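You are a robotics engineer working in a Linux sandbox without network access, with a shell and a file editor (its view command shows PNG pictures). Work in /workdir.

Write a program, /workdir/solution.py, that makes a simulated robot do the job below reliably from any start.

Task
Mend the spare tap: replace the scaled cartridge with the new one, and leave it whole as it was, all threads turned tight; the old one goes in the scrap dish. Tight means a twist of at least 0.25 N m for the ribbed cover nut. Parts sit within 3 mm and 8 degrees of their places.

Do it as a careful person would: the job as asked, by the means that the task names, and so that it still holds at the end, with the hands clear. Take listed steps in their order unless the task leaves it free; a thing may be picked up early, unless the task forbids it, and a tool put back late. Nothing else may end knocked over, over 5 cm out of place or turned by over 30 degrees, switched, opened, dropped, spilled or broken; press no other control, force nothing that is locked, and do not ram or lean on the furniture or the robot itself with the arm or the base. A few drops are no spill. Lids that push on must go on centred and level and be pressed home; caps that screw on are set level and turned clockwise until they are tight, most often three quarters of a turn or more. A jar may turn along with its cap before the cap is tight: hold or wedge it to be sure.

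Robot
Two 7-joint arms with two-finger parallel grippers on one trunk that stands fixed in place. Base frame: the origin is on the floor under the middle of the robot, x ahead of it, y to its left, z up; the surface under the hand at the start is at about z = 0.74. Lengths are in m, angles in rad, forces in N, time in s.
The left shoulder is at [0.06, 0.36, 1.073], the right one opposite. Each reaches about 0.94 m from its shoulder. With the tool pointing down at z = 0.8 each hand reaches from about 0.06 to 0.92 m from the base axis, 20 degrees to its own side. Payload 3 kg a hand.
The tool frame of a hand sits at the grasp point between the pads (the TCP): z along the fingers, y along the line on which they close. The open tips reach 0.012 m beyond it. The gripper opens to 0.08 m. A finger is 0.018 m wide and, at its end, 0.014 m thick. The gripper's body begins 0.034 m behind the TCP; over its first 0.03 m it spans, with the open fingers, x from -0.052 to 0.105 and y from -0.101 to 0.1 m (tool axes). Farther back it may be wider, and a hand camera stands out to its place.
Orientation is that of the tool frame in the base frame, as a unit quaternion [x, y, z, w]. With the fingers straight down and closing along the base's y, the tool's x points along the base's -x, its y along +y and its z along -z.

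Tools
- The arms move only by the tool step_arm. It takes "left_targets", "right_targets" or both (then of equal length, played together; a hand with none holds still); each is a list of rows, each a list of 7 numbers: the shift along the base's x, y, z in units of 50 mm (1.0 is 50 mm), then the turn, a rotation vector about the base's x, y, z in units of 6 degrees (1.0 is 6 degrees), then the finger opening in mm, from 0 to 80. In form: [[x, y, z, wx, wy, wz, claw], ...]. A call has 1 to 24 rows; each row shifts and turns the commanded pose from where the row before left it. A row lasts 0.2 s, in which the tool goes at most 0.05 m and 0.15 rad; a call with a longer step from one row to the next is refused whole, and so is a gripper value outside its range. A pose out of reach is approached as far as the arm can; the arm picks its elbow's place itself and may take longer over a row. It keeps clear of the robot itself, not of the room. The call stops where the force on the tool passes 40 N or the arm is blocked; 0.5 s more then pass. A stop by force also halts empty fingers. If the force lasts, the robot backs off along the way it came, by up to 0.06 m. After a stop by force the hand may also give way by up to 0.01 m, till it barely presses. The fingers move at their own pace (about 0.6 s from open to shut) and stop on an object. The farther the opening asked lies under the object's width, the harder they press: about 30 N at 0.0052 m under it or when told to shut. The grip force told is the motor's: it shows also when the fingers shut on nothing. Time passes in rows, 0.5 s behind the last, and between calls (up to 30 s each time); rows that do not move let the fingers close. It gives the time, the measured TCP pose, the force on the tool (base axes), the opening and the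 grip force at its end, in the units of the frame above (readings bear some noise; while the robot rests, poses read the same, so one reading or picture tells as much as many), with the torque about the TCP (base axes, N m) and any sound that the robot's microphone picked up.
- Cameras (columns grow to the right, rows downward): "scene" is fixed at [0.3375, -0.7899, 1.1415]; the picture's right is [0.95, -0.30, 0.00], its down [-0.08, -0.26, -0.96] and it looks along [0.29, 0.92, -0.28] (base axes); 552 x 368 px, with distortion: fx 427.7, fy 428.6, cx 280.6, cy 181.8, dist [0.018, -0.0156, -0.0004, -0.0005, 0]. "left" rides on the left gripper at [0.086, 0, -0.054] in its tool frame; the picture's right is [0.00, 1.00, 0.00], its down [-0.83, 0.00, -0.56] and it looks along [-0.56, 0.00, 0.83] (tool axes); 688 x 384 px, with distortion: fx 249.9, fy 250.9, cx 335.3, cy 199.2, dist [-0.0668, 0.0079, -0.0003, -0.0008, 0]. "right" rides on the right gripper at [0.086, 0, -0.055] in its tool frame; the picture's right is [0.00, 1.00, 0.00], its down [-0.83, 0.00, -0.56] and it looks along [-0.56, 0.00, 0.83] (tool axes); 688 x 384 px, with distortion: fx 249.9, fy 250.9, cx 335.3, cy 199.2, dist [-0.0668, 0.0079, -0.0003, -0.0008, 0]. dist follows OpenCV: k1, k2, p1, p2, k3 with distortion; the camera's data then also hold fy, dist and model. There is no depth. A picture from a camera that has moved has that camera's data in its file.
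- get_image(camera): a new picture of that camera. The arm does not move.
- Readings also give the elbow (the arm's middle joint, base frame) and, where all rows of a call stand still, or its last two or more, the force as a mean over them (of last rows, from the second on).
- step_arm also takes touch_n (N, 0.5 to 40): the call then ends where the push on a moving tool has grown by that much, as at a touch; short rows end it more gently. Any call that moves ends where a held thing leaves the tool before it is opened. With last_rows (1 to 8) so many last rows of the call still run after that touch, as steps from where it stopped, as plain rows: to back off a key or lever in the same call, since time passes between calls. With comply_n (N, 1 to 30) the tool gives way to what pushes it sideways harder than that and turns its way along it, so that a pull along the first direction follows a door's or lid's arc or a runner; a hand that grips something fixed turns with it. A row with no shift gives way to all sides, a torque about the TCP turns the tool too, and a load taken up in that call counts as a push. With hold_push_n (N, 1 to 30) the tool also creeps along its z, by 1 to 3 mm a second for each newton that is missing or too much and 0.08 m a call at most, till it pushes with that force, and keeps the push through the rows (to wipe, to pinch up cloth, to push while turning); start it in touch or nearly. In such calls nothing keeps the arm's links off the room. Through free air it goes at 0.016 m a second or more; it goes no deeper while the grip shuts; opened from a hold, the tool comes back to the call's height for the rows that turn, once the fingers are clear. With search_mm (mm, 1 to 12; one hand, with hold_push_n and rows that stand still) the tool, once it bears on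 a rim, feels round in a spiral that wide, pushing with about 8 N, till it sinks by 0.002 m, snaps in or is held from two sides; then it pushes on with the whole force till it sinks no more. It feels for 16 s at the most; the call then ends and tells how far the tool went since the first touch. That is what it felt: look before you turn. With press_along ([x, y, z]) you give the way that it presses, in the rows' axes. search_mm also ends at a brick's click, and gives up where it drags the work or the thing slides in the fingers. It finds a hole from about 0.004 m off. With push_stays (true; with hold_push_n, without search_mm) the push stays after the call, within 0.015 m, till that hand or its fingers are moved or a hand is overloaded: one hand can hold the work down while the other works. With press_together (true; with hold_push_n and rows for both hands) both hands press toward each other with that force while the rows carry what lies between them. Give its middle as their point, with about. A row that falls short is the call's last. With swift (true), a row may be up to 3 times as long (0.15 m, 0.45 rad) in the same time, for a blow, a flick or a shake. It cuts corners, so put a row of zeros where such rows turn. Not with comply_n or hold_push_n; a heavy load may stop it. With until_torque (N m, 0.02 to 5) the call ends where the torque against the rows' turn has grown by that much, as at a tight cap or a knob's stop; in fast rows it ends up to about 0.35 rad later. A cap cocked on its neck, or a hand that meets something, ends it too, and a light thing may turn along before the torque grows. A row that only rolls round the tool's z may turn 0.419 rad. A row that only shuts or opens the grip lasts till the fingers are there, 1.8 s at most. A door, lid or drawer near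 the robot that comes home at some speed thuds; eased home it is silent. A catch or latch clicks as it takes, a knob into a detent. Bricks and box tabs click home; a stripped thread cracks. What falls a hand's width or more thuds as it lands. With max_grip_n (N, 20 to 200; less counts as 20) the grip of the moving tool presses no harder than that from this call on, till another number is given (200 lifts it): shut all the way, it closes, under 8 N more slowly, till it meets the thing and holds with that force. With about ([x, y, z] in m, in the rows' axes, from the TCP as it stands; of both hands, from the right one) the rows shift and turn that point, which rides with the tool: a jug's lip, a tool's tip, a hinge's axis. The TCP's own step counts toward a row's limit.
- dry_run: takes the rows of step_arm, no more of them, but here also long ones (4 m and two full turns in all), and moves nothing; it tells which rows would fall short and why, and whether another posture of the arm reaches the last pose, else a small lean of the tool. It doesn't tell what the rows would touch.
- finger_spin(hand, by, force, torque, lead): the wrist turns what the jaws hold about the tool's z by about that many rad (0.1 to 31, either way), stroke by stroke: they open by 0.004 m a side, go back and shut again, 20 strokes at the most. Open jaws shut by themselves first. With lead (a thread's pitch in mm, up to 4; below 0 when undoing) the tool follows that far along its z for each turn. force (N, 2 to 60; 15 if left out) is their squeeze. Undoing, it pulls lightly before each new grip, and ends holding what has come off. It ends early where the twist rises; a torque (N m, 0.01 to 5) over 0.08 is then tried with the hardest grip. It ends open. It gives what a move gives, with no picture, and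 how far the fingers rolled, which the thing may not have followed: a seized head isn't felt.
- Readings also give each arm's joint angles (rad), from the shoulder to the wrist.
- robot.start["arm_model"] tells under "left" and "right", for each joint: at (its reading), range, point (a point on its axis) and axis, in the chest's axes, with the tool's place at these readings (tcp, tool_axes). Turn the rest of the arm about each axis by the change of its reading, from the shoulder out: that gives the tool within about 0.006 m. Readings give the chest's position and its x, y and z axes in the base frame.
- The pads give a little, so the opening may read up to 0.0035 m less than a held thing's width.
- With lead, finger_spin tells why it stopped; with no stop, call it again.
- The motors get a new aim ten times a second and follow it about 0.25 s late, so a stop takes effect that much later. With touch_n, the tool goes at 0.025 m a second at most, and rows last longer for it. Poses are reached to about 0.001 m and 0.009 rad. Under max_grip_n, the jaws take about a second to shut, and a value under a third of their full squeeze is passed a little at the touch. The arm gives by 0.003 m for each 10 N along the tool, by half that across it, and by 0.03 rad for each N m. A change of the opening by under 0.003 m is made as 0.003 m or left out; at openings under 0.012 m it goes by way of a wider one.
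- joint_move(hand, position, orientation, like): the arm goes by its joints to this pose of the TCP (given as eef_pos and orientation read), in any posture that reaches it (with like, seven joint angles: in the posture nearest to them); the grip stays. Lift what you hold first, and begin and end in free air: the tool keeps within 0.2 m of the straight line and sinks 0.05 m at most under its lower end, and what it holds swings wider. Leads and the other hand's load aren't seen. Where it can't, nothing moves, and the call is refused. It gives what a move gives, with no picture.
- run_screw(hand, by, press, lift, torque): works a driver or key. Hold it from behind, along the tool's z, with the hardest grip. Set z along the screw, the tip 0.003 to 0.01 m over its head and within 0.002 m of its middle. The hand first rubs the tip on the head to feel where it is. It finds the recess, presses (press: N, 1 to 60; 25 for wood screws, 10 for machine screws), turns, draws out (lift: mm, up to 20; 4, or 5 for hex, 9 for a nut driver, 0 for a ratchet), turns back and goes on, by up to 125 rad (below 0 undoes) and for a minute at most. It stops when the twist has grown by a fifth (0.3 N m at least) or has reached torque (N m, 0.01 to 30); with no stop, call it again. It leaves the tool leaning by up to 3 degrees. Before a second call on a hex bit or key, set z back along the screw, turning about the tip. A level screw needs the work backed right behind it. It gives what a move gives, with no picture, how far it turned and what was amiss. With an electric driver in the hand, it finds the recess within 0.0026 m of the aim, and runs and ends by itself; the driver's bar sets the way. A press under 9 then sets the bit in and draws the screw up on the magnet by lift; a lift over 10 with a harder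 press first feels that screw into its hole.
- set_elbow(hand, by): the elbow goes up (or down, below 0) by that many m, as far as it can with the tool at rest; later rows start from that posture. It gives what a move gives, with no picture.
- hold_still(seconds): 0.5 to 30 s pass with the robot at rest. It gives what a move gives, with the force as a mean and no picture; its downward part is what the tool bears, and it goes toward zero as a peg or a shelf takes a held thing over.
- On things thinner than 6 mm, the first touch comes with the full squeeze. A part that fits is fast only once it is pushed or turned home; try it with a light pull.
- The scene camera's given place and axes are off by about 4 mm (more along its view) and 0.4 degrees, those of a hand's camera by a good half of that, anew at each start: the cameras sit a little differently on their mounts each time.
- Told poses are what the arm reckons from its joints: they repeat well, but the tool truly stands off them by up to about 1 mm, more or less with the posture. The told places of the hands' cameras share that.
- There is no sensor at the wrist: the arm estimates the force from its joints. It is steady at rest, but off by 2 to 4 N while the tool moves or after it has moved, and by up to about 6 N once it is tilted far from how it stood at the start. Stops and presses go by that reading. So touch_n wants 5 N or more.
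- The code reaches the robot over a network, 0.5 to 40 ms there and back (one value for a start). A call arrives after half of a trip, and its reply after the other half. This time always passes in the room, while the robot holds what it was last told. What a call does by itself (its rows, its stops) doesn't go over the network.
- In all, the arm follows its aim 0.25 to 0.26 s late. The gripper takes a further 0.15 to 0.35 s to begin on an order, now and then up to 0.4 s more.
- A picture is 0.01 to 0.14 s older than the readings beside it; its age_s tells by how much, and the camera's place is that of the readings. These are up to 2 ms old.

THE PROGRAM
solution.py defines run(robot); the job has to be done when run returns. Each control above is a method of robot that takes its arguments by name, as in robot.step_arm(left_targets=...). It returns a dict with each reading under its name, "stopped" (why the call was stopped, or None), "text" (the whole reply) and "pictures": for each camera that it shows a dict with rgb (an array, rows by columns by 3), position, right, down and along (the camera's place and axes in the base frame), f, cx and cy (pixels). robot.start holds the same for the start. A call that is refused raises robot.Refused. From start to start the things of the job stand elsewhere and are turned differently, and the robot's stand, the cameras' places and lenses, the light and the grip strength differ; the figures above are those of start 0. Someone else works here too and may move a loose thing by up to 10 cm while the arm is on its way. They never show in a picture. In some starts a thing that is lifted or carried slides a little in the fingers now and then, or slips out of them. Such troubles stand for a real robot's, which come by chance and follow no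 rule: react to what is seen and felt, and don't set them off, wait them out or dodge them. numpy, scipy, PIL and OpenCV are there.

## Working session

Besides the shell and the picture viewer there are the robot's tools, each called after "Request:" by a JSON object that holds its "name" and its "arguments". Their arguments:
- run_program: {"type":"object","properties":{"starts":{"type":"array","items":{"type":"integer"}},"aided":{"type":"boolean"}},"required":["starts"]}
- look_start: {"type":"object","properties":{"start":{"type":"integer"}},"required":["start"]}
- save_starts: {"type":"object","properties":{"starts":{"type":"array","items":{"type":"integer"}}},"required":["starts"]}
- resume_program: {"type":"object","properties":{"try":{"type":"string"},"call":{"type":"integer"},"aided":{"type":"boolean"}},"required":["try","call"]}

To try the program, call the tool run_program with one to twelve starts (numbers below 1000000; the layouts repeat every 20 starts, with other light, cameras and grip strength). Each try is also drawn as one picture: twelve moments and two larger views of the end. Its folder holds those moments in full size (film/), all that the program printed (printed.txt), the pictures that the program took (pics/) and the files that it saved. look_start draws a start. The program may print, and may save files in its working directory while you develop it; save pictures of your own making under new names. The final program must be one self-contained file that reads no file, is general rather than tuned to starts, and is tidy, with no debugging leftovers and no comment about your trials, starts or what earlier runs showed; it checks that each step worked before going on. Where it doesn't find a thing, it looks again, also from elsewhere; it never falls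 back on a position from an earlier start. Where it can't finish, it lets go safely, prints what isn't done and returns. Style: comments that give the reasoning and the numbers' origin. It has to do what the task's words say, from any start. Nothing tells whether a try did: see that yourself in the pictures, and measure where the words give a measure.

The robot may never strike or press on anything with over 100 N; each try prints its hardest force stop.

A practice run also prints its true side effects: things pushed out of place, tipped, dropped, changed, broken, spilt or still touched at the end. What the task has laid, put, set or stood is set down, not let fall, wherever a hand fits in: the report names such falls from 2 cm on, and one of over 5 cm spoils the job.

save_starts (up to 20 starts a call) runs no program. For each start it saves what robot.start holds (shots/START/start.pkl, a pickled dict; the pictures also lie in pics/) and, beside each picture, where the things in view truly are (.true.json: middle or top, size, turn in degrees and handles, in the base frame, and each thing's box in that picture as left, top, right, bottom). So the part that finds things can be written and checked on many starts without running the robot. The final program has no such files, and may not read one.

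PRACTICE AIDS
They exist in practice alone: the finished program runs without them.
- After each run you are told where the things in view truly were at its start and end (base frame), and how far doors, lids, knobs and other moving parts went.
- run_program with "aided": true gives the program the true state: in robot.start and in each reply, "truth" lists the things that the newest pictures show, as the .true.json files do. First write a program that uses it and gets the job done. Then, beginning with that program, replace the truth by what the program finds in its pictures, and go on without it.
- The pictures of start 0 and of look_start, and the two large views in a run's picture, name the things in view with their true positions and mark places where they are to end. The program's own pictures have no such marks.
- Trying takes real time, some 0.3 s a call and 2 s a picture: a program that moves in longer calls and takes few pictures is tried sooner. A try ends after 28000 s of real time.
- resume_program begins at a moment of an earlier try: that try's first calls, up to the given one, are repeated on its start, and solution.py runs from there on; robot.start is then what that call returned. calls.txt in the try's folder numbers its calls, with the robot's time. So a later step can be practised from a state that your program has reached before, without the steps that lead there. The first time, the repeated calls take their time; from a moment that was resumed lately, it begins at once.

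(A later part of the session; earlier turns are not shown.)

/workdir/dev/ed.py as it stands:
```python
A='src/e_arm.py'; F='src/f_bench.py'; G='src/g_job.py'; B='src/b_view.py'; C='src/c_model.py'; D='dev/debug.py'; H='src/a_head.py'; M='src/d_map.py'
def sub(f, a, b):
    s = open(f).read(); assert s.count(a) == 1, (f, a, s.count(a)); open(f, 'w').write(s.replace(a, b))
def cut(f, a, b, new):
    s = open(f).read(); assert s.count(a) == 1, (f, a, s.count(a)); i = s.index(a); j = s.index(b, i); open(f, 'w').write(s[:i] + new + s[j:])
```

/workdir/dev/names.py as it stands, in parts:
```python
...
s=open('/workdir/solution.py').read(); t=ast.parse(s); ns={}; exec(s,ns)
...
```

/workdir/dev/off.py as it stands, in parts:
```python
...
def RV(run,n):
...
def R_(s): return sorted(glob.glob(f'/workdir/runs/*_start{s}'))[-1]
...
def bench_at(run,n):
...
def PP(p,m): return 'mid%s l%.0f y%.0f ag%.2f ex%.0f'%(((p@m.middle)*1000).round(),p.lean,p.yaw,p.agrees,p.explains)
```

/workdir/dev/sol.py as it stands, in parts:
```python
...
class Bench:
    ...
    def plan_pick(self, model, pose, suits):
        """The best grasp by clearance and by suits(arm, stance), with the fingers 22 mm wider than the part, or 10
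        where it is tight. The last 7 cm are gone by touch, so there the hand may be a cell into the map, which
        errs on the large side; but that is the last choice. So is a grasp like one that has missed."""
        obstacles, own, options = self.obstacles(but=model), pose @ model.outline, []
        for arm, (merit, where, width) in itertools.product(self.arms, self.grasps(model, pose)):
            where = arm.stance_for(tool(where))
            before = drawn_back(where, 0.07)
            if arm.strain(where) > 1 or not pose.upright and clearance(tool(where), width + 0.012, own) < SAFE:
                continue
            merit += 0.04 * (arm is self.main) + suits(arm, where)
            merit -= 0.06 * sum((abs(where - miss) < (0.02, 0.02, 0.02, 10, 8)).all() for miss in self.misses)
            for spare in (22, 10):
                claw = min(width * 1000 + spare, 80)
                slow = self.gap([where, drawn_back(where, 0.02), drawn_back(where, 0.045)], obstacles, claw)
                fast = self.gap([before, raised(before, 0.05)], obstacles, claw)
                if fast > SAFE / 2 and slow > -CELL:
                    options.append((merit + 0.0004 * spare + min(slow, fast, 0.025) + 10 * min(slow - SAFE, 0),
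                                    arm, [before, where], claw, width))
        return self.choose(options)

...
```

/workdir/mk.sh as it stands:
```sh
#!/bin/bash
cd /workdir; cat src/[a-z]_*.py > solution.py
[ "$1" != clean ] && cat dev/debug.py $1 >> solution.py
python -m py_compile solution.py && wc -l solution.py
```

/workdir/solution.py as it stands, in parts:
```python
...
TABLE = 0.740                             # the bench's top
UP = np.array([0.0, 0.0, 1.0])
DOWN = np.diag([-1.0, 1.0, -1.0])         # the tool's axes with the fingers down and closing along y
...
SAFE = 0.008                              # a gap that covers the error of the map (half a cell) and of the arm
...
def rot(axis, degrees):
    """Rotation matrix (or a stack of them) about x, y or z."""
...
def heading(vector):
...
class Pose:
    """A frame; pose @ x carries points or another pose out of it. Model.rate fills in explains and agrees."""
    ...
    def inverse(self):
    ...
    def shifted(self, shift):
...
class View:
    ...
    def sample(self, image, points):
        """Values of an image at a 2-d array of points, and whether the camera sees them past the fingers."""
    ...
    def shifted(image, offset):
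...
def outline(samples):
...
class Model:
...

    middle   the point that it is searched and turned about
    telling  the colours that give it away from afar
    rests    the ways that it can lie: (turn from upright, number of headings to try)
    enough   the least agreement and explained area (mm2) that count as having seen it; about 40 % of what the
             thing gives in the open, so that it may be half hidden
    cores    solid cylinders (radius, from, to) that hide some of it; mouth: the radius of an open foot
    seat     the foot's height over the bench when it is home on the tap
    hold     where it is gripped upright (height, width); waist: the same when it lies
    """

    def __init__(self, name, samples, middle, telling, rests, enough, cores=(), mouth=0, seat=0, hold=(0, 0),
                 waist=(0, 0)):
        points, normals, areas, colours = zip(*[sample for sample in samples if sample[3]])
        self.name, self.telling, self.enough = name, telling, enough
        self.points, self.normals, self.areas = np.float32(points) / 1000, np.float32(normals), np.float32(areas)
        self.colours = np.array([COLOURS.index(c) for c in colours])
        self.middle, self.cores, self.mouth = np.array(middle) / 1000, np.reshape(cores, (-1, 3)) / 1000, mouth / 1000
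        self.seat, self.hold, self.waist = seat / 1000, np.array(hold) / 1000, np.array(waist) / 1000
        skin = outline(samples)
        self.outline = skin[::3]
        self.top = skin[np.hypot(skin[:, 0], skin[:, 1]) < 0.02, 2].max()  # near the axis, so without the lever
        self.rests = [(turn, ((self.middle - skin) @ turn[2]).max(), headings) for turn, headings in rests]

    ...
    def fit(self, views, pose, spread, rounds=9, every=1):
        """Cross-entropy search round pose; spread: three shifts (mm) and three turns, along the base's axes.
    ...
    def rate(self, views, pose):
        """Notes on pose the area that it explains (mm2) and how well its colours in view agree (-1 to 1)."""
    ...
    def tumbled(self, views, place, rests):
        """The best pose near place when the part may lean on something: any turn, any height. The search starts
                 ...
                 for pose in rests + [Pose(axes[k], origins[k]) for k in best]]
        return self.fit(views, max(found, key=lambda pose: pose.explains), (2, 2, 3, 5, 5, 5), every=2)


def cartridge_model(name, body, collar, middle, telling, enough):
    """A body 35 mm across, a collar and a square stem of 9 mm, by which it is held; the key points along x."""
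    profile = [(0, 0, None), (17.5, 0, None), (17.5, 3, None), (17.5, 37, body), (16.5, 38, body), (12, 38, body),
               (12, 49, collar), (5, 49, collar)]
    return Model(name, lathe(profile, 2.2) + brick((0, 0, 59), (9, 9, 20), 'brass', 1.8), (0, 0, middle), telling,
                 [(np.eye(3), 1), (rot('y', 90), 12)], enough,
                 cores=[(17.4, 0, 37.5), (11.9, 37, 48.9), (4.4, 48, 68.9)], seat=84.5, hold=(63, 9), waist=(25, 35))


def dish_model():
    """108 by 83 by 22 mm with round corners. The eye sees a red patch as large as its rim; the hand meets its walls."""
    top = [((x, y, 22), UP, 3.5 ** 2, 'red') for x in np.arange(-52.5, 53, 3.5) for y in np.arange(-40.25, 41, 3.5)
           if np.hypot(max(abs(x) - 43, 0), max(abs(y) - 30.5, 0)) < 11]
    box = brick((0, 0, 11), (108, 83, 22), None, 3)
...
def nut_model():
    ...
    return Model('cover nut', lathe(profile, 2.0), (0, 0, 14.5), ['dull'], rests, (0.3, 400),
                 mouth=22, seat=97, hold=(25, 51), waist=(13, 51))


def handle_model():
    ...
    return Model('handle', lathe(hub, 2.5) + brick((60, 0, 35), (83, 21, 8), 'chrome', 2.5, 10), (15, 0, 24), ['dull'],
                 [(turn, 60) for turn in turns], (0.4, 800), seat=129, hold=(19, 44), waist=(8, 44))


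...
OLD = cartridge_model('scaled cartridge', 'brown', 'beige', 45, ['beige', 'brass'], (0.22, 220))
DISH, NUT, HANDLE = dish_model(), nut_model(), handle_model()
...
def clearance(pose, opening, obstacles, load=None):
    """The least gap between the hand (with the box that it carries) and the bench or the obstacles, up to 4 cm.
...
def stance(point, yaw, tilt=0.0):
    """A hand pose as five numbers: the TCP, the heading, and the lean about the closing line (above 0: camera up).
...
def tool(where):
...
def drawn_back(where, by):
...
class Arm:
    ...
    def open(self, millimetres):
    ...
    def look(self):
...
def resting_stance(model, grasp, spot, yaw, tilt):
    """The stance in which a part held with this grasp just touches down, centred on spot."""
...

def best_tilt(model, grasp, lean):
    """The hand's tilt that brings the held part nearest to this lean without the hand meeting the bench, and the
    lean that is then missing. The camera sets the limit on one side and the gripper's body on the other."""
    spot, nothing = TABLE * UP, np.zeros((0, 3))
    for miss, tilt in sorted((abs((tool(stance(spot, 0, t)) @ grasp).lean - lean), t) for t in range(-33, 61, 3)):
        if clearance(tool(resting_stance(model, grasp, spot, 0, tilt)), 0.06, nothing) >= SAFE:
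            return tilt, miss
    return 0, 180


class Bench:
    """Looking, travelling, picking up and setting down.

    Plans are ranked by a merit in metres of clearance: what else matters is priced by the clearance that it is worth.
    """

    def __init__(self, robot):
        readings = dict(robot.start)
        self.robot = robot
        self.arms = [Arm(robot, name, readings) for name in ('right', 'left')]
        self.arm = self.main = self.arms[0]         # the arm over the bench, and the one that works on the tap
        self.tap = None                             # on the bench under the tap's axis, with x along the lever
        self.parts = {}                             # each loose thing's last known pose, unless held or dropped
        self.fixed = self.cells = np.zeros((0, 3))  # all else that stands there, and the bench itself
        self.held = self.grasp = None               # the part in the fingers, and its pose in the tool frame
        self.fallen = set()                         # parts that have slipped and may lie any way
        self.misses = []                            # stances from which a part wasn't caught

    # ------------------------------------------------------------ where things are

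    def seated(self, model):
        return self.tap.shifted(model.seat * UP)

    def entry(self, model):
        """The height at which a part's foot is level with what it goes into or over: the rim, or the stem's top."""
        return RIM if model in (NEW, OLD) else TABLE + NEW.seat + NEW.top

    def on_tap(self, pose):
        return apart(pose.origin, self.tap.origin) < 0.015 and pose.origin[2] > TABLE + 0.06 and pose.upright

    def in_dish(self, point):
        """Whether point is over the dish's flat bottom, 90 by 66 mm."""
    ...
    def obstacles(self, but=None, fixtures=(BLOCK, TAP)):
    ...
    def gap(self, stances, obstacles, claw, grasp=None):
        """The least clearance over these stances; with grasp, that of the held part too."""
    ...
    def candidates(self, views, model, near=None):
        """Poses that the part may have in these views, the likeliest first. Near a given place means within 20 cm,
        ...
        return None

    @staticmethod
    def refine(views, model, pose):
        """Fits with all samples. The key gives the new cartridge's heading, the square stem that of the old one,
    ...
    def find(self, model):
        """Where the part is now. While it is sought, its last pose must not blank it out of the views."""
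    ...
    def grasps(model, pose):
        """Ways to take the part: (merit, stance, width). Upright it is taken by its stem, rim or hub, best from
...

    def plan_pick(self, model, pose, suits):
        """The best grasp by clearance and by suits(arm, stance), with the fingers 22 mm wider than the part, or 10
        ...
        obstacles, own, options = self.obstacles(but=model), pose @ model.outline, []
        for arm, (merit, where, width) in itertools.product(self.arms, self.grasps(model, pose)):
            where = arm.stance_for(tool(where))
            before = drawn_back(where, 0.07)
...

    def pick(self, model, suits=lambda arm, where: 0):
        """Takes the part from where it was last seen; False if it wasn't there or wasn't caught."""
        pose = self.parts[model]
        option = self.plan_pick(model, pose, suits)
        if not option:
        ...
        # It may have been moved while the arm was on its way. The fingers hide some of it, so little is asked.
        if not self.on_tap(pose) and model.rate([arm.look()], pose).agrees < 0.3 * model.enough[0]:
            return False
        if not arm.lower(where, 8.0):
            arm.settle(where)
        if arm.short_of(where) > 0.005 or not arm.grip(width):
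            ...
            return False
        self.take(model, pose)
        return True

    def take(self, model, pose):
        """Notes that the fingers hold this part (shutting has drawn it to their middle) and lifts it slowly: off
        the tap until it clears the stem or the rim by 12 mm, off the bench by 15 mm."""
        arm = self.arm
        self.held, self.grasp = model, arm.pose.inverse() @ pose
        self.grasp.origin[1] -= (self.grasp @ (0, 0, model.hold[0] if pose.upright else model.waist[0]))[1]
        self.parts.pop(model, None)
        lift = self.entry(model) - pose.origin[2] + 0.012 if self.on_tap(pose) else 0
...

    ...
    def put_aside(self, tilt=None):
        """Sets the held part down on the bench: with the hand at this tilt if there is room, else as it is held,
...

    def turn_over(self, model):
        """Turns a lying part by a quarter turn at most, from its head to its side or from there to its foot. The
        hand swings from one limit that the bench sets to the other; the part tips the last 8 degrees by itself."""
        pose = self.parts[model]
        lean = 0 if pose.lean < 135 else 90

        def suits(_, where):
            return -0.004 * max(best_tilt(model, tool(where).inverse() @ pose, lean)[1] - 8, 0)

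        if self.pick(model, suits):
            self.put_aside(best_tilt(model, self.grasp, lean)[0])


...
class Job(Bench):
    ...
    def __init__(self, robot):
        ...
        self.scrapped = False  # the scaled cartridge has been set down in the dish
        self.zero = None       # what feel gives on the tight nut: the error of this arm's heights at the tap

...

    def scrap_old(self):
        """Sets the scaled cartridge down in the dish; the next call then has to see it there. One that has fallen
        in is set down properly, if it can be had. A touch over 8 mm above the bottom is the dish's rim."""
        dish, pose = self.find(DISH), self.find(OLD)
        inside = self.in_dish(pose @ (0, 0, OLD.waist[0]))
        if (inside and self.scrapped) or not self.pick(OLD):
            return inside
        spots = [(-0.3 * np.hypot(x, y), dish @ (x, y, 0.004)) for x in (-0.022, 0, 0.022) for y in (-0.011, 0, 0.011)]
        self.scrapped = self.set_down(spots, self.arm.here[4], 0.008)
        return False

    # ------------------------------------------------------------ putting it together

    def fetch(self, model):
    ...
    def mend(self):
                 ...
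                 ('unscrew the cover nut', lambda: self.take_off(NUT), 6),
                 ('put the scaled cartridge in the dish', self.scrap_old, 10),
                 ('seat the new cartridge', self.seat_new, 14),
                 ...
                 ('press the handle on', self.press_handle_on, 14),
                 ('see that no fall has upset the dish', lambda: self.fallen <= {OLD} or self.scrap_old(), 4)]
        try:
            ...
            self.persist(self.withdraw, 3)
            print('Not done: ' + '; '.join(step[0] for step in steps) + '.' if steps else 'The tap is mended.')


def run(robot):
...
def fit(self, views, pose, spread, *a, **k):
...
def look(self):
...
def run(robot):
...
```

View /workdir/v/a.png

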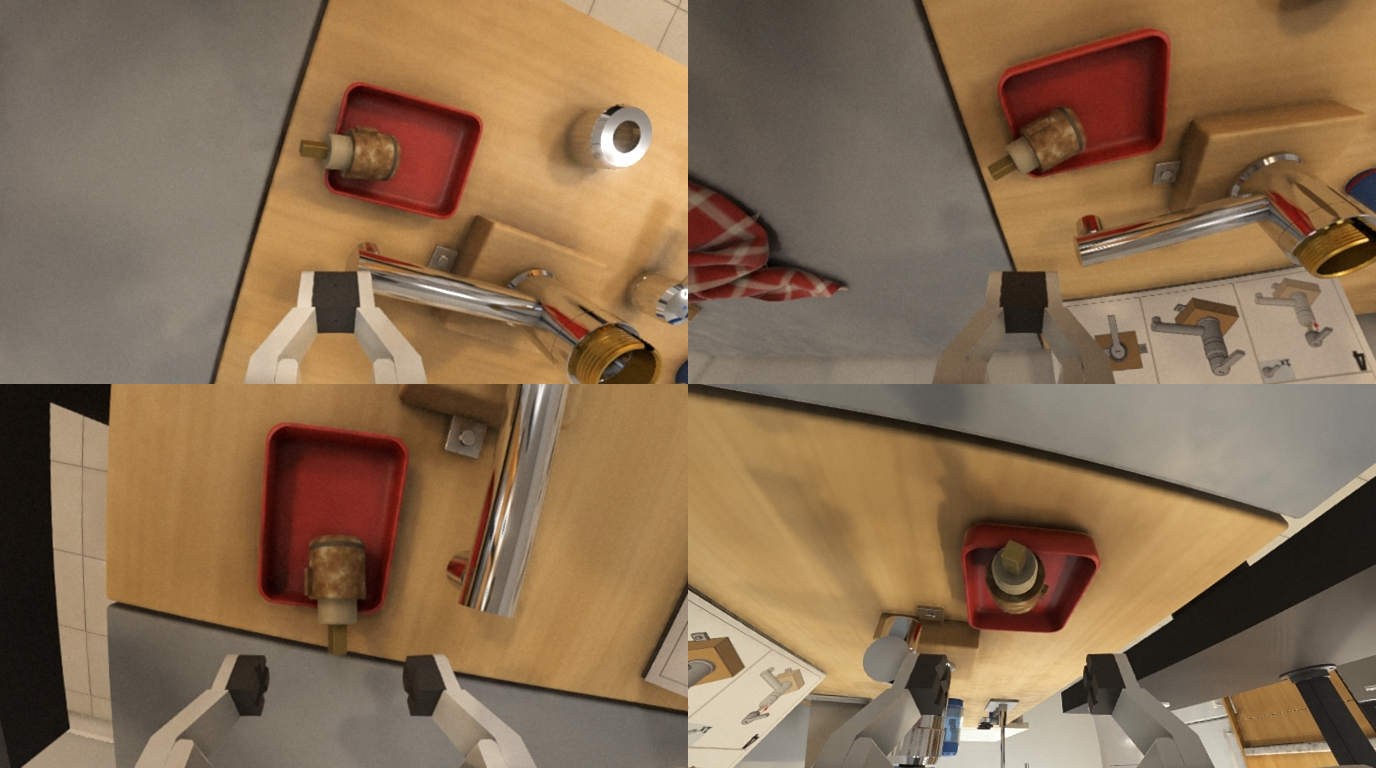

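```bash
cd /workdir && cp -r src src_v3 && cat > /tmp/e.py <<'E'
exec(open('dev/ed.py').read())
sub(C, """    hold     where it is gripped upright (height, width); waist: the same when it lies
""", """    hold     where it is gripped upright (height, width); waist: the same when it lies
    spine    points (x, z) at which it may also be pinched when it lies in a tight place
""")
sub(C, "                 waist=(0, 0)):\n", "                 waist=(0, 0), spine=()):\n")
sub(C, """        skin = outline(samples)
        self.outline = skin[::3]
""", """        self.spine = [np.array([x, 0, z]) / 1000 for x, z in spine]
        self.skin = skin = outline(samples)
        self.faces = np.array([sample[1] for sample in samples])
        self.outline = skin[::3]
""")
sub(C, """        return self.fit(views, max(found, key=lambda pose: pose.explains), (2, 2, 3, 5, 5, 5), every=2)
""", '''        return self.fit(views, max(found, key=lambda pose: pose.explains), (2, 2, 3, 5, 5, 5), every=2)

    def pinched(self, grasp):
        """What pads of 18 by 20 mm close on when the part has this pose in the tool frame: its middle and its
        width along y. None unless they meet it face to face and within 22 degrees of square, as friction asks."""
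        points, facing, sides = grasp @ self.skin, self.faces @ grasp.axes[1], []
        inside = (abs(points[:, 0]) < 0.009) & (abs(points[:, 2]) < 0.010)
        for sign in (-1, 1):
            out = np.where(inside, sign * points[:, 1], -1)
            touched = inside & (out > out.max() - 0.001) & (sign * facing > 0.93)
            if not touched.any():
                return None
            sides.append(points[touched].mean(0))
        x, width, z = sides[1] - sides[0]
        return (sides[0][1] + width / 2, width) if width < 0.073 and np.hypot(x, z) < 0.3 * width else None
''')
sub(C, "seat=84.5, hold=(63, 9), waist=(25, 35))", "seat=84.5, hold=(63, 9), waist=(25, 35),\n                 spine=[(0, 12), (0, 30), (0, 49), (0, 62)])")
sub(C, "mouth=22, seat=97, hold=(25, 51), waist=(13, 51))", "mouth=22, seat=97, hold=(25, 51), waist=(13, 51), spine=[(0, 13)])")
sub(C, "(0.4, 800), seat=129, hold=(19, 44), waist=(8, 44))", "(0.4, 800), seat=129, hold=(19, 44), waist=(8, 44),\n                 spine=[(0, 12), (40, 31.5), (65, 36)])")

cut(F, "def best_tilt(", "class Bench:", '''def best_tilt(model, grasp, lean):
    """The hand's tilt that brings the held part nearest to this lean, with a lever level, and what is then missing.
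    The hand mustn't meet the bench: the camera sets the limit on one side and the gripper's body on the other."""
    def missing(tilt):
        pose = Pose(rot('y', tilt) @ DOWN, np.zeros(3)) @ grasp
        return abs(pose.lean - lean) + (model is HANDLE and lean > 0) * abs(np.degrees(np.arcsin(pose.axes[2, 0])))

    spot, nothing = TABLE * UP, np.zeros((0, 3))
    for tilt in sorted(range(-33, 61, 3), key=missing):
        if clearance(tool(resting_stance(model, grasp, spot, 0, tilt)), 0.06, nothing) >= SAFE:
            return tilt, missing(tilt)
    return 0, 180


def lying_grasps(model, pose):
    """Ways to take a part that isn't upright: (merit, stance, width). Best is across its waist, with a closing line
    about which it can be turned over. Where that has no room, any other pinch will do to move it, the nearer to
    its middle the better."""
    along = heading(pose.axes[:, 2]) if pose.lean < 135 else pose.yaw + 90
    turns = range(0, 360, 180 if pose.lean < 135 or model is HANDLE else 30)
    found = [(-0.0001 * abs(tilt), drawn_back(stance(pose @ (0, 0, model.waist[0]), along + turn, tilt), 0.004),
              model.waist[1]) for turn in turns for tilt in range(-30, 56, 5)]
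    for point, turn, tilt, back in itertools.product(model.spine, range(0, 360, 30), (-25, 0, 25, 45), (0.004, 0.016)):
        hand = tool(drawn_back(stance(pose @ point, along + turn, tilt), back))
        pinch = model.pinched(hand.inverse() @ pose)
        if pinch:
            merit = -0.03 - 0.5 * np.linalg.norm(point - model.middle) - 0.0003 * abs(tilt)
            found.append((merit, stance(hand @ (0, pinch[0], 0), along + turn, tilt), pinch[1]))
    return found


def upright_grasps(model, pose):
    """Ways to take an upright part by its stem, rim or hub, best from straight above: (merit, stance, width)."""
    if model is NUT:
        turns = [(0, turn) for turn in range(0, 360, 15)]
    elif model is HANDLE:  # the fingers beside the lever, or up to 25 degrees off that
        turns = [(-0.0004 * abs(off) - 0.004 * (side == 0), side + off) for side in (0, 180) for off in (-25, 0, 25)]
    else:  # the flats of the stem
        turns = [(0, turn) for turn in range(0, 360, 90)]
    # A slanting grip only serves to move a part out of a tight place; its lower edge needs 2.5 mm more room.
    return [(merit - 0.04 * (tilt != 0) - 0.001 * abs(tilt),
             stance(pose @ (0, 0, model.hold[0] + 0.0025 * (tilt != 0)), pose.yaw + turn, tilt), model.hold[1])
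            for merit, turn in turns for tilt in (0, 15, -15, 30, -30, 45)]


''')
cut(F, "    @staticmethod\n    def grasps(", "    def plan_pick(", "")
sub(F, """        for arm, (merit, where, width) in itertools.product(self.arms, self.grasps(model, pose)):
""", """        grasps = (upright_grasps if pose.upright else lying_grasps)(model, pose)
        for arm, (merit, where, width) in itertools.product(self.arms, grasps):
""")
sub(F, """        if not self.on_tap(pose) and model.rate([arm.look()], pose).agrees < 0.3 * model.enough[0]:
            return False
""", """        if not self.on_tap(pose) and model.rate([arm.look()], pose).agrees < 0.3 * model.enough[0]:
            self.misses.append(where)
            return False
""")
sub(F, """        self.take(model, pose)
        return True

    def take(self, model, pose):
        \"\"\"Notes that the fingers hold this part (shutting has drawn it to their middle) and lifts it slowly: off
        the tap until it clears the stem or the rim by 12 mm, off the bench by 15 mm.\"\"\"
""", """        closing = arm.pose.axes[:, 1]  # shutting has drawn the part to the middle of the fingers
        self.take(model, pose.shifted(closing * (closing @ (arm.pose.origin - where[:3]))))
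        return True

    def take(self, model, pose):
        \"\"\"Notes that the fingers hold this part and lifts it slowly: off the tap until it clears the stem or the rim
        by 12 mm, off the bench by 15 mm.\"\"\"
""")
sub(F, """        self.grasp.origin[1] -= (self.grasp @ (0, 0, model.hold[0] if pose.upright else model.waist[0]))[1]
""", "")
cut(F, "    def turn_over(", "        pose = self.parts[model]\n        lean = 0", '''    def turn_over(self, model):
        """Turns a lying part by a quarter turn at most, from its head to its side or from there to its foot. The
        hand swings from one limit that the bench sets to the other; the part tips the last 8 degrees by itself, or 30
        at a pinch. If the grasp doesn't allow even that, the part is only moved into the open."""
''')
sub(F, """            return -0.004 * max(best_tilt(model, tool(where).inverse() @ pose, lean)[1] - 8, 0)

        if self.pick(model, suits):
            self.put_aside(best_tilt(model, self.grasp, lean)[0])
""", """            return -0.004 * np.clip(best_tilt(model, tool(where).inverse() @ pose, lean)[1] - 8, 0, 22)

        if self.pick(model, suits):
            tilt, missing = best_tilt(model, self.grasp, lean)
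            self.put_aside(tilt if missing < 30 else None)
""")

sub(G, """        self.zero = None """, """        self.retakes = 0       # attempts to take it out again after it has fallen in
        self.zero = None """)
cut(G, "    def scrap_old(", "        spots = [(-0.3", '''    def scrap_old(self):
        """Sets the scaled cartridge down in the dish; the next call then has to see it there. One that has fallen
        in is taken again and set down properly, unless six attempts at that fail. A touch over 8 mm above the
        bottom is the dish's rim."""
        dish, pose = self.find(DISH), self.find(OLD)
        if self.in_dish(pose @ (0, 0, OLD.waist[0])):
            if self.scrapped or self.retakes == 6:
                return True
            self.retakes += 1
        self.scrapped = False
        if not self.pick(OLD):
            return False
''')
sub(G, "self.scrap_old, 10),", "self.scrap_old, 14),")
sub(G, "self.scrap_old(), 4)]", "self.scrap_old(), 8)]")
sub(G, """            print('Not done: '""", """            if self.retakes and not self.scrapped:
                print('The scaled cartridge has fallen into the dish and could not be set down there anew.')
            print('Not done: '""")
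E
python3 /tmp/e.py && ./mk.sh && python3 dev/names.py; awk 'length>120' solution.py | head -3
cat > /tmp/a.py <<'E'
exec(open('dev/off.py').read())
class FA(Arm):
    def __init__(s,name): s.name=name; s.side=1 if name=='left' else -1; s.shoulder=np.array([0.06,0.36*s.side,1.073])
def test(run,n,model,pose=None,turn=True):
    j=bench_at(run,n); j.arms=[FA('right'),FA('left')]; j.main=j.arms[1]; j.misses=[]
    if pose is None: pose=j.parts[model]
    j.choose=lambda o:sorted([x for x in o if max(map(x[1].strain,x[2]))<1],key=lambda o:-o[0])
    lean=0 if pose.lean<135 else 90
    suits=lambda _,w:(-0.004*np.clip(best_tilt(model,tool(w).inverse()@pose,lean)[1]-8,0,22) if turn else 0)
    t=time.time(); o=j.plan_pick(model,pose,suits)
    print(run[-11:],model.name,PP(pose,model),len(lying_grasps(model,pose)),len(o),'%.1fs'%(time.time()-t))
    for x in o[:6]: 
        g=tool(x[2][1]).inverse()@pose
        print('  %.3f'%x[0],x[1].name,(g.inverse().origin*1000).round(),x[2][1][3:].round(),x[3],'gap %.0f'%(1000*j.gap([x[2][1]],j.obstacles(but=model),x[3])),best_tilt(model,g,lean))
test(R_(85),25,OLD,turn=False)
r=R_(81); j=bench_at(r,35); p=j.candidates([RV(r,34),RV(r,35)],HANDLE,np.array([.38,.04,.76]))[0]
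test(r,35,HANDLE,p)
E
python3 /tmp/a.py
```

```text
1677 solution.py
unused []
self attrs undefined set()
        return 'P(%s y%.1f l%.1f%s)' % ((x.origin * 1000).round(1), x.yaw, x.lean, ' ag%.2f ex%.0f []' % (x.agrees, x.explains) if x.explains else '')
    if isinstance(x, np.ndarray): return str(np.r_[x[:3] * 1000, x[3:]].round(1)) if x.shape in ((5,), (3,)) else 'arr%s' % (x.shape,)
    return 'T%s y%s t%s z%s @V%d' % (t.get('centre'), t.get('yaw'), t.get('tilt'), t.get('foot_top_z'), t['n']) if t else ''
038_start85 scaled cartridge mid[ 458. -222.  777.] l70 y-163 ag0.00 ex0 129 216 2.9s
  0.034 left [-0. -9. 35.] [ 13. -25.] 80 gap 34 (-24, np.float64(70.46136915949606))
  0.034 left [-0. -9. 35.] [-167.   25.] 80 gap 32 (24, np.float64(70.46136915949606))
  0.030 left [-0. -9. 35.] [ 13. -25.] 80 gap 34 (-24, np.float64(70.46136915949606))
  0.030 left [-0. -9. 35.] [-167.   25.] 80 gap 32 (24, np.float64(70.46136915949606))
  0.029 left [ 1. -3. 33.] [ 13. -25.] 80 gap 29 (-24, np.float64(70.46136915949606))
  0.029 left [  4. -14.  37.] [ 13. -25.] 80 gap 36 (-24, np.float64(70.46136915949606))
038_start81 handle mid[367.  29. 758.] l89 y150 ag0.78 ex1215 62 28 4.0s
  -0.074 left [  5. -15.  17.] [-30. -25.] 55.52547194613205 gap 12 (-24, np.float64(89.49923925149682))
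  -0.074 left [  5. -15.  17.] [-210.   25.] 55.525471946132065 gap 12 (24, np.float64(89.49923925149682))
  -0.075 left [  5. -15.  17.] [-30. -25.] 43.52547194613205 gap 16 (-24, np.float64(89.49923925149682))
  -0.075 left [  5. -15.  17.] [-210.   25.] 43.525471946132065 gap 16 (24, np.float64(89.49923925149682))
  -0.078 left [ 1. -4. 17.] [-210.   25.] 55.944008108542434 gap 9 (24, np.float64(89.49923925149682))
  -0.078 left [ 1. -4. 17.] [-30. -25.] 55.944008108542434 gap 9 (-24, np.float64(89.49923925149682))
```

```bash
cd /workdir && cat > /tmp/e.py <<'E'
exec(open('dev/ed.py').read())
sub(F, """            for spare in (22, 10):
                claw = min(width * 1000 + spare, 80)
""", """            for spare in {min(spare, 80 - width * 1000) for spare in (22, 10)}:
                claw = width * 1000 + spare
""")
E
python3 /tmp/e.py && ./mk.sh
```

```text
1677 solution.py
```

Request:
{"name": "run_program", "arguments": {"starts": [81,85,69,93,94,95,96,97,98,99,100,101], "aided": true}}

```text
start 81: the program ran to its end; ended at 644 s after 396 calls; force stops 0; side effects: none; picture: runs/039_start81/film.png
truly, at the start (base frame, m): new cartridge middle [0.566, 0.173, 0.774], turned -93.0 degrees; ribbed cover nut middle [0.468, 0.074, 0.852], turned -90.0 degrees; tap handle middle [0.429, 0.074, 0.892], turned -90.0 degrees; scrap dish top [0.324, 0.173, 0.744], turned 143.0 degrees; filter housing middle [0.503, 0.369, 0.8], turned 90.0 degrees; filter housing middle [0.573, 0.459, 0.8], turned 90.0 degrees; filter housing middle [0.453, 0.459, 0.8], turned 90.0 degrees; swan-neck spout middle [0.3, 0.436, 0.833], turned -90.0 degrees; leaflet middle [0.725, 0.191, 0.873], turned -85.0 degrees; fitting stand middle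 [0.328, 0.484, 0.752], turned -90.0 degrees
truly, at the end (base frame, m): ribbed cover nut middle [0.468, 0.074, 0.852], turned -56.0 degrees; tap handle middle [0.429, 0.073, 0.892], turned -89.0 degrees; scaled cartridge middle [0.323, 0.174, 0.778], turned -96.0 degrees; scrap dish top [0.324, 0.173, 0.744], turned 143.0 degrees; swan-neck spout middle [0.3, 0.436, 0.833], turned -90.0 degrees; filter housing middle [0.453, 0.459, 0.8], turned 90.0 degrees; filter housing middle [0.503, 0.369, 0.8], turned 90.0 degrees; fitting stand middle [0.328, 0.484, 0.752], turned -90.0 degrees; red tea towel middle [0.478, -0.514, 0.763], its own corners [[0.444, -0.43, 0.741], [0.386, -0.519, 0.742], [0.445, -0.635, 0.754], [0.613, -0.434, 0.741]], 19% lying open; filter housing middle [0.573, 0.459, 0.8], turned 90.0 degrees
The tap is mended.

start 85: the program ran to its end; ended at 639 s after 393 calls; force stops 0; side effects: none; picture: runs/039_start85/film.png
truly, at the start (base frame, m): new cartridge middle [0.569, 0.125, 0.774], turned 126.0 degrees; ribbed cover nut middle [0.518, -0.026, 0.852], turned -90.0 degrees; tap handle middle [0.479, -0.026, 0.892], turned -90.0 degrees; scrap dish top [0.44, -0.17, 0.744], turned 95.0 degrees; filter housing middle [0.553, 0.269, 0.8], turned 90.0 degrees; filter housing middle [0.623, 0.359, 0.8], turned 90.0 degrees; scrap dish middle [0.44, -0.17, 0.751], turned -85.0 degrees; filter housing middle [0.503, 0.359, 0.8], turned 90.0 degrees; leaflet middle [0.83, -0.023, 0.873], turned -87.0 degrees
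truly, at the end (base frame, m): ribbed cover nut middle [0.518, -0.026, 0.852], turned 94.0 degrees; tap handle middle [0.478, -0.027, 0.891], turned -88.0 degrees; scaled cartridge middle [0.436, -0.167, 0.778], turned -145.0 degrees; scrap dish top [0.44, -0.17, 0.744], turned 95.0 degrees; swan-neck spout middle [0.35, 0.336, 0.833], turned -90.0 degrees; filter housing middle [0.503, 0.359, 0.8], turned 90.0 degrees; red tea towel middle [0.528, -0.614, 0.763], its own corners [[0.494, -0.53, 0.741], [0.435, -0.619, 0.742], [0.495, -0.735, 0.754], [0.663, -0.534, 0.741]], 19% lying open
The tap is mended.

start 69: the program ran to its end; ended at 621 s after 382 calls; force stops 1, the hardest at 40 N; side effects: none; picture: runs/039_start69/film.png
truly, at the start (base frame, m): new cartridge middle [0.328, 0.042, 0.774], turned 45.0 degrees; ribbed cover nut middle [0.468, 0.074, 0.852], turned -90.0 degrees; tap handle middle [0.429, 0.074, 0.892], turned -90.0 degrees; scrap dish top [0.374, -0.077, 0.744], turned 106.0 degrees; filter housing middle [0.503, 0.369, 0.8], turned 90.0 degrees; leaflet middle [0.723, 0.145, 0.873], turned -74.0 degrees; filter housing middle [0.453, 0.459, 0.8], turned 90.0 degrees; filter housing middle [0.573, 0.459, 0.8], turned 90.0 degrees; swan-neck spout middle [0.3, 0.436, 0.833], turned -90.0 degrees; scrap dish middle [0.374, -0.077, 0.751], turned -74.0 degrees
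truly, at the end (base frame, m): ribbed cover nut middle [0.468, 0.074, 0.852], turned 50.0 degrees; tap handle middle [0.429, 0.074, 0.892], turned -90.0 degrees; scaled cartridge middle [0.373, -0.077, 0.778], turned -129.0 degrees; scrap dish top [0.374, -0.077, 0.744], turned 106.0 degrees; swan-neck spout middle [0.3, 0.436, 0.833], turned -90.0 degrees; filter housing middle [0.453, 0.459, 0.8], turned 90.0 degrees; inlet elbow middle [0.336, 0.486, 0.769], turned -90.0 degrees; filter housing middle [0.503, 0.369, 0.8], turned 90.0 degrees; fitting stand middle [0.328, 0.484, 0.752], turned -90.0 degrees; red tea towel middle [0.478, -0.514, 0.763], its own corners [[0.444, -0.43, 0.741], [0.385, -0.519, 0.742], [0.445, -0.635, 0.754], [0.613, -0.434, 0.741]], 19% lying open; filter housing middle [0.573, 0.459, 0.8], turned 90.0 degrees; flow knob middle [0.328, 0.629, 0.75], turned 90.0 degrees
The tap is mended.

start 93: the program ran to its end; ended at 713 s after 439 calls; force stops 1, the hardest at 40 N; side effects: none; picture: runs/039_start93/film.png
truly, at the start (base frame, m): new cartridge middle [0.535, 0.206, 0.774], turned 178.0 degrees; ribbed cover nut middle [0.468, 0.024, 0.852], turned -90.0 degrees; tap handle middle [0.429, 0.024, 0.892], turned -90.0 degrees; scrap dish top [0.391, -0.122, 0.744], turned 56.0 degrees; filter housing middle [0.503, 0.319, 0.8], turned 90.0 degrees; filter housing middle [0.573, 0.409, 0.8], turned 90.0 degrees; filter housing middle [0.453, 0.409, 0.8], turned 90.0 degrees; leaflet middle [0.747, 0.116, 0.873], turned -81.0 degrees
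truly, at the end (base frame, m): ribbed cover nut middle [0.468, 0.024, 0.852], turned 145.0 degrees; tap handle middle [0.429, 0.023, 0.891], turned -89.0 degrees; scaled cartridge middle [0.392, -0.12, 0.778], turned -146.0 degrees; scrap dish top [0.391, -0.122, 0.744], turned 56.0 degrees; filter housing middle [0.453, 0.409, 0.8], turned 90.0 degrees; red tea towel middle [0.478, -0.564, 0.763], its own corners [[0.444, -0.48, 0.741], [0.385, -0.569, 0.742], [0.445, -0.685, 0.754], [0.613, -0.484, 0.741]], 19% lying open; filter housing middle [0.503, 0.319, 0.8], turned 90.0 degrees; filter housing middle [0.573, 0.409, 0.8], turned 90.0 degrees
The tap is mended.

start 94: the program ran to its end; ended at 627 s after 378 calls; force stops 0; side effects: none; picture: runs/039_start94/film.png
truly, at the start (base frame, m): new cartridge middle [0.334, -0.126, 0.774], turned 129.0 degrees; ribbed cover nut middle [0.518, -0.126, 0.852], turned -90.0 degrees; tap handle middle [0.479, -0.126, 0.892], turned -90.0 degrees; scrap dish top [0.398, -0.237, 0.744], turned 101.0 degrees; swan-neck spout middle [0.35, 0.236, 0.833], turned -90.0 degrees
truly, at the end (base frame, m): new cartridge middle [0.516, -0.126, 0.859], turned -90.0 degrees; ribbed cover nut middle [0.518, -0.126, 0.852], turned 138.0 degrees; tap handle middle [0.479, -0.126, 0.892], turned -90.0 degrees; scaled cartridge middle [0.397, -0.241, 0.778], turned -41.0 degrees; scrap dish top [0.398, -0.237, 0.744], turned 101.0 degrees; sealing ring middle [0.378, 0.566, 0.758], turned 90.0 degrees; swan-neck spout middle [0.35, 0.236, 0.833], turned -90.0 degrees; flow knob middle [0.378, 0.429, 0.75], turned 90.0 degrees; vent stopper middle [0.378, 0.334, 0.764], turned -90.0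 degrees; sealing ring middle [0.378, 0.654, 0.758], turned 90.0 degrees; inlet elbow middle [0.386, 0.286, 0.769], turned -90.0 degrees; ring rest middle [0.378, 0.654, 0.748], turned -90.0 degrees; filter housing middle [0.503, 0.259, 0.8], turned 90.0 degrees
The tap is mended.

start 95: the program ran to its end; ended at 704 s after 437 calls; force stops 0; side effects: none; picture: runs/039_start95/film.png
truly, at the start (base frame, m): new cartridge middle [0.536, 0.085, 0.774], turned 143.0 degrees; ribbed cover nut middle [0.518, -0.076, 0.852], turned -90.0 degrees; tap handle middle [0.479, -0.076, 0.892], turned -90.0 degrees; scrap dish top [0.397, -0.054, 0.744], turned 13.0 degrees; filter housing middle [0.623, 0.309, 0.8], turned 90.0 degrees; filter housing middle [0.553, 0.219, 0.8], turned 90.0 degrees; filter housing middle [0.503, 0.309, 0.8], turned 90.0 degrees; swan-neck spout middle [0.35, 0.286, 0.833], turned -90.0 degrees; leaflet middle [0.683, -0.063, 0.873], turned -92.0 degrees; inlet elbow middle [0.386, 0.336, 0.769], turned -90.0 degrees
truly, at the end (base frame, m): ribbed cover nut middle [0.518, -0.076, 0.852], turned 128.0 degrees; tap handle middle [0.479, -0.076, 0.892], turned -89.0 degrees; scaled cartridge middle [0.398, -0.055, 0.778], turned -51.0 degrees; scrap dish top [0.397, -0.054, 0.744], turned 13.0 degrees; swan-neck spout middle [0.35, 0.286, 0.833], turned -90.0 degrees; vent stopper middle [0.378, 0.384, 0.764], turned -90.0 degrees; flow knob middle [0.378, 0.479, 0.75], turned 90.0 degrees; sealing ring middle [0.378, 0.616, 0.758], turned 90.0 degrees; inlet elbow middle [0.386, 0.336, 0.769], turned -90.0 degrees; filter housing middle [0.503, 0.309, 0.8], turned 90.0 degrees; fitting stand middle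 [0.378, 0.334, 0.752], turned -90.0 degrees; sealing ring middle [0.378, 0.704, 0.758], turned 90.0 degrees
The tap is mended.

start 96: the program ran to its end; ended at 642 s after 395 calls; force stops 0; side effects: none; picture: runs/039_start96/film.png
truly, at the start (base frame, m): new cartridge middle [0.365, 0.194, 0.774], turned 21.0 degrees; ribbed cover nut middle [0.468, 0.024, 0.852], turned -90.0 degrees; tap handle middle [0.429, 0.024, 0.892], turned -90.0 degrees; scrap dish top [0.351, -0.071, 0.744], turned 104.0 degrees; filter housing middle [0.503, 0.319, 0.8], turned 90.0 degrees; filter housing middle [0.453, 0.409, 0.8], turned 90.0 degrees; filter housing middle [0.573, 0.409, 0.8], turned 90.0 degrees; swan-neck spout middle [0.3, 0.386, 0.833], turned -90.0 degrees; leaflet middle [0.713, 0.067, 0.873], turned -90.0 degrees; inlet elbow middle [0.336, 0.436, 0.769], turned -90.0 degrees
truly, at the end (base frame, m): ribbed cover nut middle [0.468, 0.024, 0.852], turned 20.0 degrees; tap handle middle [0.429, 0.022, 0.892], turned -88.0 degrees; scaled cartridge middle [0.351, -0.072, 0.778], turned -27.0 degrees; scrap dish top [0.351, -0.071, 0.744], turned 104.0 degrees; swan-neck spout middle [0.3, 0.386, 0.833], turned -90.0 degrees; filter housing middle [0.453, 0.409, 0.8], turned 90.0 degrees; red tea towel middle [0.478, -0.564, 0.763], its own corners [[0.444, -0.48, 0.741], [0.386, -0.569, 0.742], [0.445, -0.685, 0.754], [0.613, -0.484, 0.741]], 19% lying open; filter housing middle [0.503, 0.319, 0.8], turned 90.0 degrees; filter housing middle [0.573, 0.409, 0.8], turned 90.0 degrees
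The tap is mended.

start 97: the program ran to its end; ended at 636 s after 386 calls; force stops 0; side effects: none; picture: runs/039_start97/film.png
truly, at the start (base frame, m): new cartridge middle [0.375, -0.062, 0.774], turned -156.0 degrees; ribbed cover nut middle [0.468, -0.126, 0.852], turned -90.0 degrees; tap handle middle [0.429, -0.126, 0.892], turned -90.0 degrees; scrap dish top [0.354, -0.221, 0.744], turned 102.0 degrees; leaflet middle [0.677, -0.028, 0.873], turned -100.0 degrees; filter housing middle [0.503, 0.169, 0.8], turned 90.0 degrees; filter housing middle [0.573, 0.259, 0.8], turned 90.0 degrees
truly, at the end (base frame, m): new cartridge middle [0.467, -0.126, 0.859], turned -90.0 degrees; ribbed cover nut middle [0.468, -0.126, 0.852], turned -102.0 degrees; tap handle middle [0.43, -0.126, 0.891], turned -90.0 degrees; scaled cartridge middle [0.354, -0.22, 0.778], turned -139.0 degrees; scrap dish top [0.354, -0.221, 0.744], turned 102.0 degrees; flow knob middle [0.328, 0.429, 0.75], turned 90.0 degrees; swan-neck spout middle [0.3, 0.236, 0.833], turned -90.0 degrees; vent stopper middle [0.328, 0.334, 0.764], turned -90.0 degrees; sealing ring middle [0.328, 0.654, 0.758], turned 90.0 degrees; filter housing middle [0.453, 0.259, 0.8], turned 90.0 degrees; inlet elbow middle [0.336, 0.286, 0.769], turned -90.0 degrees; ring rest middle [0.328, 0.654, 0.748], turned -90.0 degrees
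The tap is mended.

start 98: the program ran to its end; ended at 672 s after 429 calls; force stops 0; side effects: none; picture: runs/039_start98/film.png
truly, at the start (base frame, m): new cartridge middle [0.523, 0.207, 0.774], turned 128.0 degrees; ribbed cover nut middle [0.568, 0.024, 0.852], turned -90.0 degrees; tap handle middle [0.529, 0.024, 0.892], turned -90.0 degrees; scrap dish top [0.411, -0.111, 0.744], turned 103.0 degrees; filter housing middle [0.603, 0.319, 0.8], turned 90.0 degrees; swan-neck spout middle [0.4, 0.386, 0.833], turned -90.0 degrees; filter housing middle [0.553, 0.409, 0.8], turned 90.0 degrees; filter housing middle [0.673, 0.409, 0.8], turned 90.0 degrees; inlet elbow middle [0.436, 0.436, 0.769], turned -90.0 degrees; fitting stand middle [0.428, 0.434, 0.752], turned -90.0 degrees; vent stopper middle [0.428, 0.484, 0.764], turned -90.0 degrees; leaflet middle [0.84, 0.122, 0.873], turned -79.0 degrees; scrap dish middle [0.411, -0.111, 0.751], turned -77.0 degrees
truly, at the end (base frame, m): ribbed cover nut middle [0.568, 0.024, 0.852], turned 60.0 degrees; tap handle middle [0.529, 0.024, 0.892], turned -89.0 degrees; scaled cartridge middle [0.41, -0.111, 0.778], turned -84.0 degrees; scrap dish top [0.411, -0.111, 0.744], turned 103.0 degrees; swan-neck spout middle [0.4, 0.386, 0.833], turned -90.0 degrees; inlet elbow middle [0.436, 0.436, 0.769], turned -90.0 degrees; vent stopper middle [0.428, 0.484, 0.764], turned -90.0 degrees; filter housing middle [0.553, 0.409, 0.8], turned 90.0 degrees; flow knob middle [0.428, 0.579, 0.75], turned 90.0 degrees; fitting stand middle [0.428, 0.434, 0.752], turned -90.0 degrees
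The tap is mended.

start 99: the program ran to its end; ended at 725 s after 432 calls; force stops 0; side effects: none; picture: runs/039_start99/film.png
truly, at the start (base frame, m): new cartridge middle [0.592, -0.02, 0.774], turned -127.0 degrees; ribbed cover nut middle [0.468, 0.024, 0.852], turned -90.0 degrees; tap handle middle [0.429, 0.024, 0.892], turned -90.0 degrees; scrap dish top [0.335, -0.074, 0.744], turned 125.0 degrees; filter housing middle [0.503, 0.319, 0.8], turned 90.0 degrees; leaflet middle [0.762, 0.021, 0.873], turned -94.0 degrees; filter housing middle [0.573, 0.409, 0.8], turned 90.0 degrees; filter housing middle [0.453, 0.409, 0.8], turned 90.0 degrees
truly, at the end (base frame, m): new cartridge middle [0.466, 0.024, 0.859], turned -90.0 degrees; ribbed cover nut middle [0.468, 0.024, 0.852], turned -39.0 degrees; tap handle middle [0.429, 0.025, 0.892], turned -91.0 degrees; scaled cartridge middle [0.333, -0.077, 0.778], turned -59.0 degrees; scrap dish top [0.335, -0.074, 0.744], turned 125.0 degrees; swan-neck spout middle [0.3, 0.386, 0.833], turned -90.0 degrees; filter housing middle [0.453, 0.409, 0.8], turned 90.0 degrees; inlet elbow middle [0.336, 0.436, 0.769], turned -90.0 degrees; vent stopper middle [0.328, 0.484, 0.764], turned -90.0 degrees; fitting stand middle [0.328, 0.434, 0.752], turned -90.0 degrees; red tea towel middle [0.478, -0.564, 0.763], its own corners [[0.444, -0.48, 0.741], [0.385, -0.569, 0.742], [0.445, -0.685, 0.754], [0.613, -0.484, 0.741]], 19% lying open; filter housing middle [0.503, 0.319, 0.8], turned 90.0 degrees; filter housing middle [0.573, 0.409, 0.8], turned 90.0 degrees; sealing ring middle [0.328, 0.716, 0.758], turned 90.0 degrees
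The tap is mended.

start 100: the program ran to its end; ended at 687 s after 411 calls; force stops 0; side effects: none; picture: runs/039_start100/film.png
truly, at the start (base frame, m): new cartridge middle [0.637, 0.151, 0.774], turned -74.0 degrees; ribbed cover nut middle [0.618, -0.076, 0.852], turned -90.0 degrees; tap handle middle [0.579, -0.076, 0.892], turned -90.0 degrees; scrap dish top [0.588, -0.225, 0.744], turned 74.0 degrees; filter housing middle [0.653, 0.219, 0.8], turned 90.0 degrees; swan-neck spout middle [0.45, 0.286, 0.833], turned -90.0 degrees; scrap dish middle [0.588, -0.225, 0.751], turned -106.0 degrees; filter housing middle [0.603, 0.309, 0.8], turned 90.0 degrees; filter housing middle [0.723, 0.309, 0.8], turned 90.0 degrees
truly, at the end (base frame, m): new cartridge middle [0.617, -0.076, 0.859], turned -89.0 degrees; ribbed cover nut middle [0.618, -0.076, 0.852], turned -18.0 degrees; tap handle middle [0.579, -0.077, 0.892], turned -89.0 degrees; scaled cartridge middle [0.568, -0.241, 0.778], turned -122.0 degrees; scrap dish top [0.588, -0.225, 0.744], turned 74.0 degrees; swan-neck spout middle [0.45, 0.286, 0.833], turned -90.0 degrees; vent stopper middle [0.478, 0.384, 0.764], turned -90.0 degrees; flow knob middle [0.478, 0.479, 0.75], turned 90.0 degrees; sealing ring middle [0.478, 0.616, 0.758], turned 90.0 degrees; inlet elbow middle [0.486, 0.336, 0.769], turned -90.0 degrees
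The tap is mended.

start 101: the program ran to its end; ended at 837 s after 531 calls; force stops 1, the hardest at 40 N; side effects: none; picture: runs/039_start101/film.png
truly, at the start (base frame, m): new cartridge middle [0.566, 0.173, 0.774], turned -93.0 degrees; ribbed cover nut middle [0.468, 0.074, 0.852], turned -90.0 degrees; tap handle middle [0.429, 0.074, 0.892], turned -90.0 degrees; scrap dish top [0.324, 0.173, 0.744], turned 143.0 degrees; filter housing middle [0.503, 0.369, 0.8], turned 90.0 degrees; swan-neck spout middle [0.3, 0.436, 0.833], turned -90.0 degrees; filter housing middle [0.453, 0.459, 0.8], turned 90.0 degrees; leaflet middle [0.725, 0.191, 0.873], turned -85.0 degrees; filter housing middle [0.573, 0.459, 0.8], turned 90.0 degrees
truly, at the end (base frame, m): ribbed cover nut middle [0.468, 0.074, 0.852], turned -56.0 degrees; tap handle middle [0.429, 0.073, 0.892], turned -89.0 degrees; scaled cartridge middle [0.322, 0.174, 0.778], turned -95.0 degrees; scrap dish top [0.324, 0.173, 0.744], turned 143.0 degrees; swan-neck spout middle [0.3, 0.436, 0.833], turned -90.0 degrees; filter housing middle [0.453, 0.459, 0.8], turned 90.0 degrees; filter housing middle [0.503, 0.369, 0.8], turned 90.0 degrees; red tea towel middle [0.478, -0.514, 0.763], its own corners [[0.444, -0.43, 0.741], [0.386, -0.519, 0.742], [0.445, -0.635, 0.754], [0.613, -0.434, 0.741]], 19% lying open; filter housing middle [0.573, 0.459, 0.8], turned 90.0 degrees
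solution.py:852: RuntimeWarning: invalid value encountered in arcsin
  return abs(pose.lean - lean) + (model is HANDLE and lean > 0) * abs(np.degrees(np.arcsin(pose.axes[2, 0])))
The tap is mended.
```

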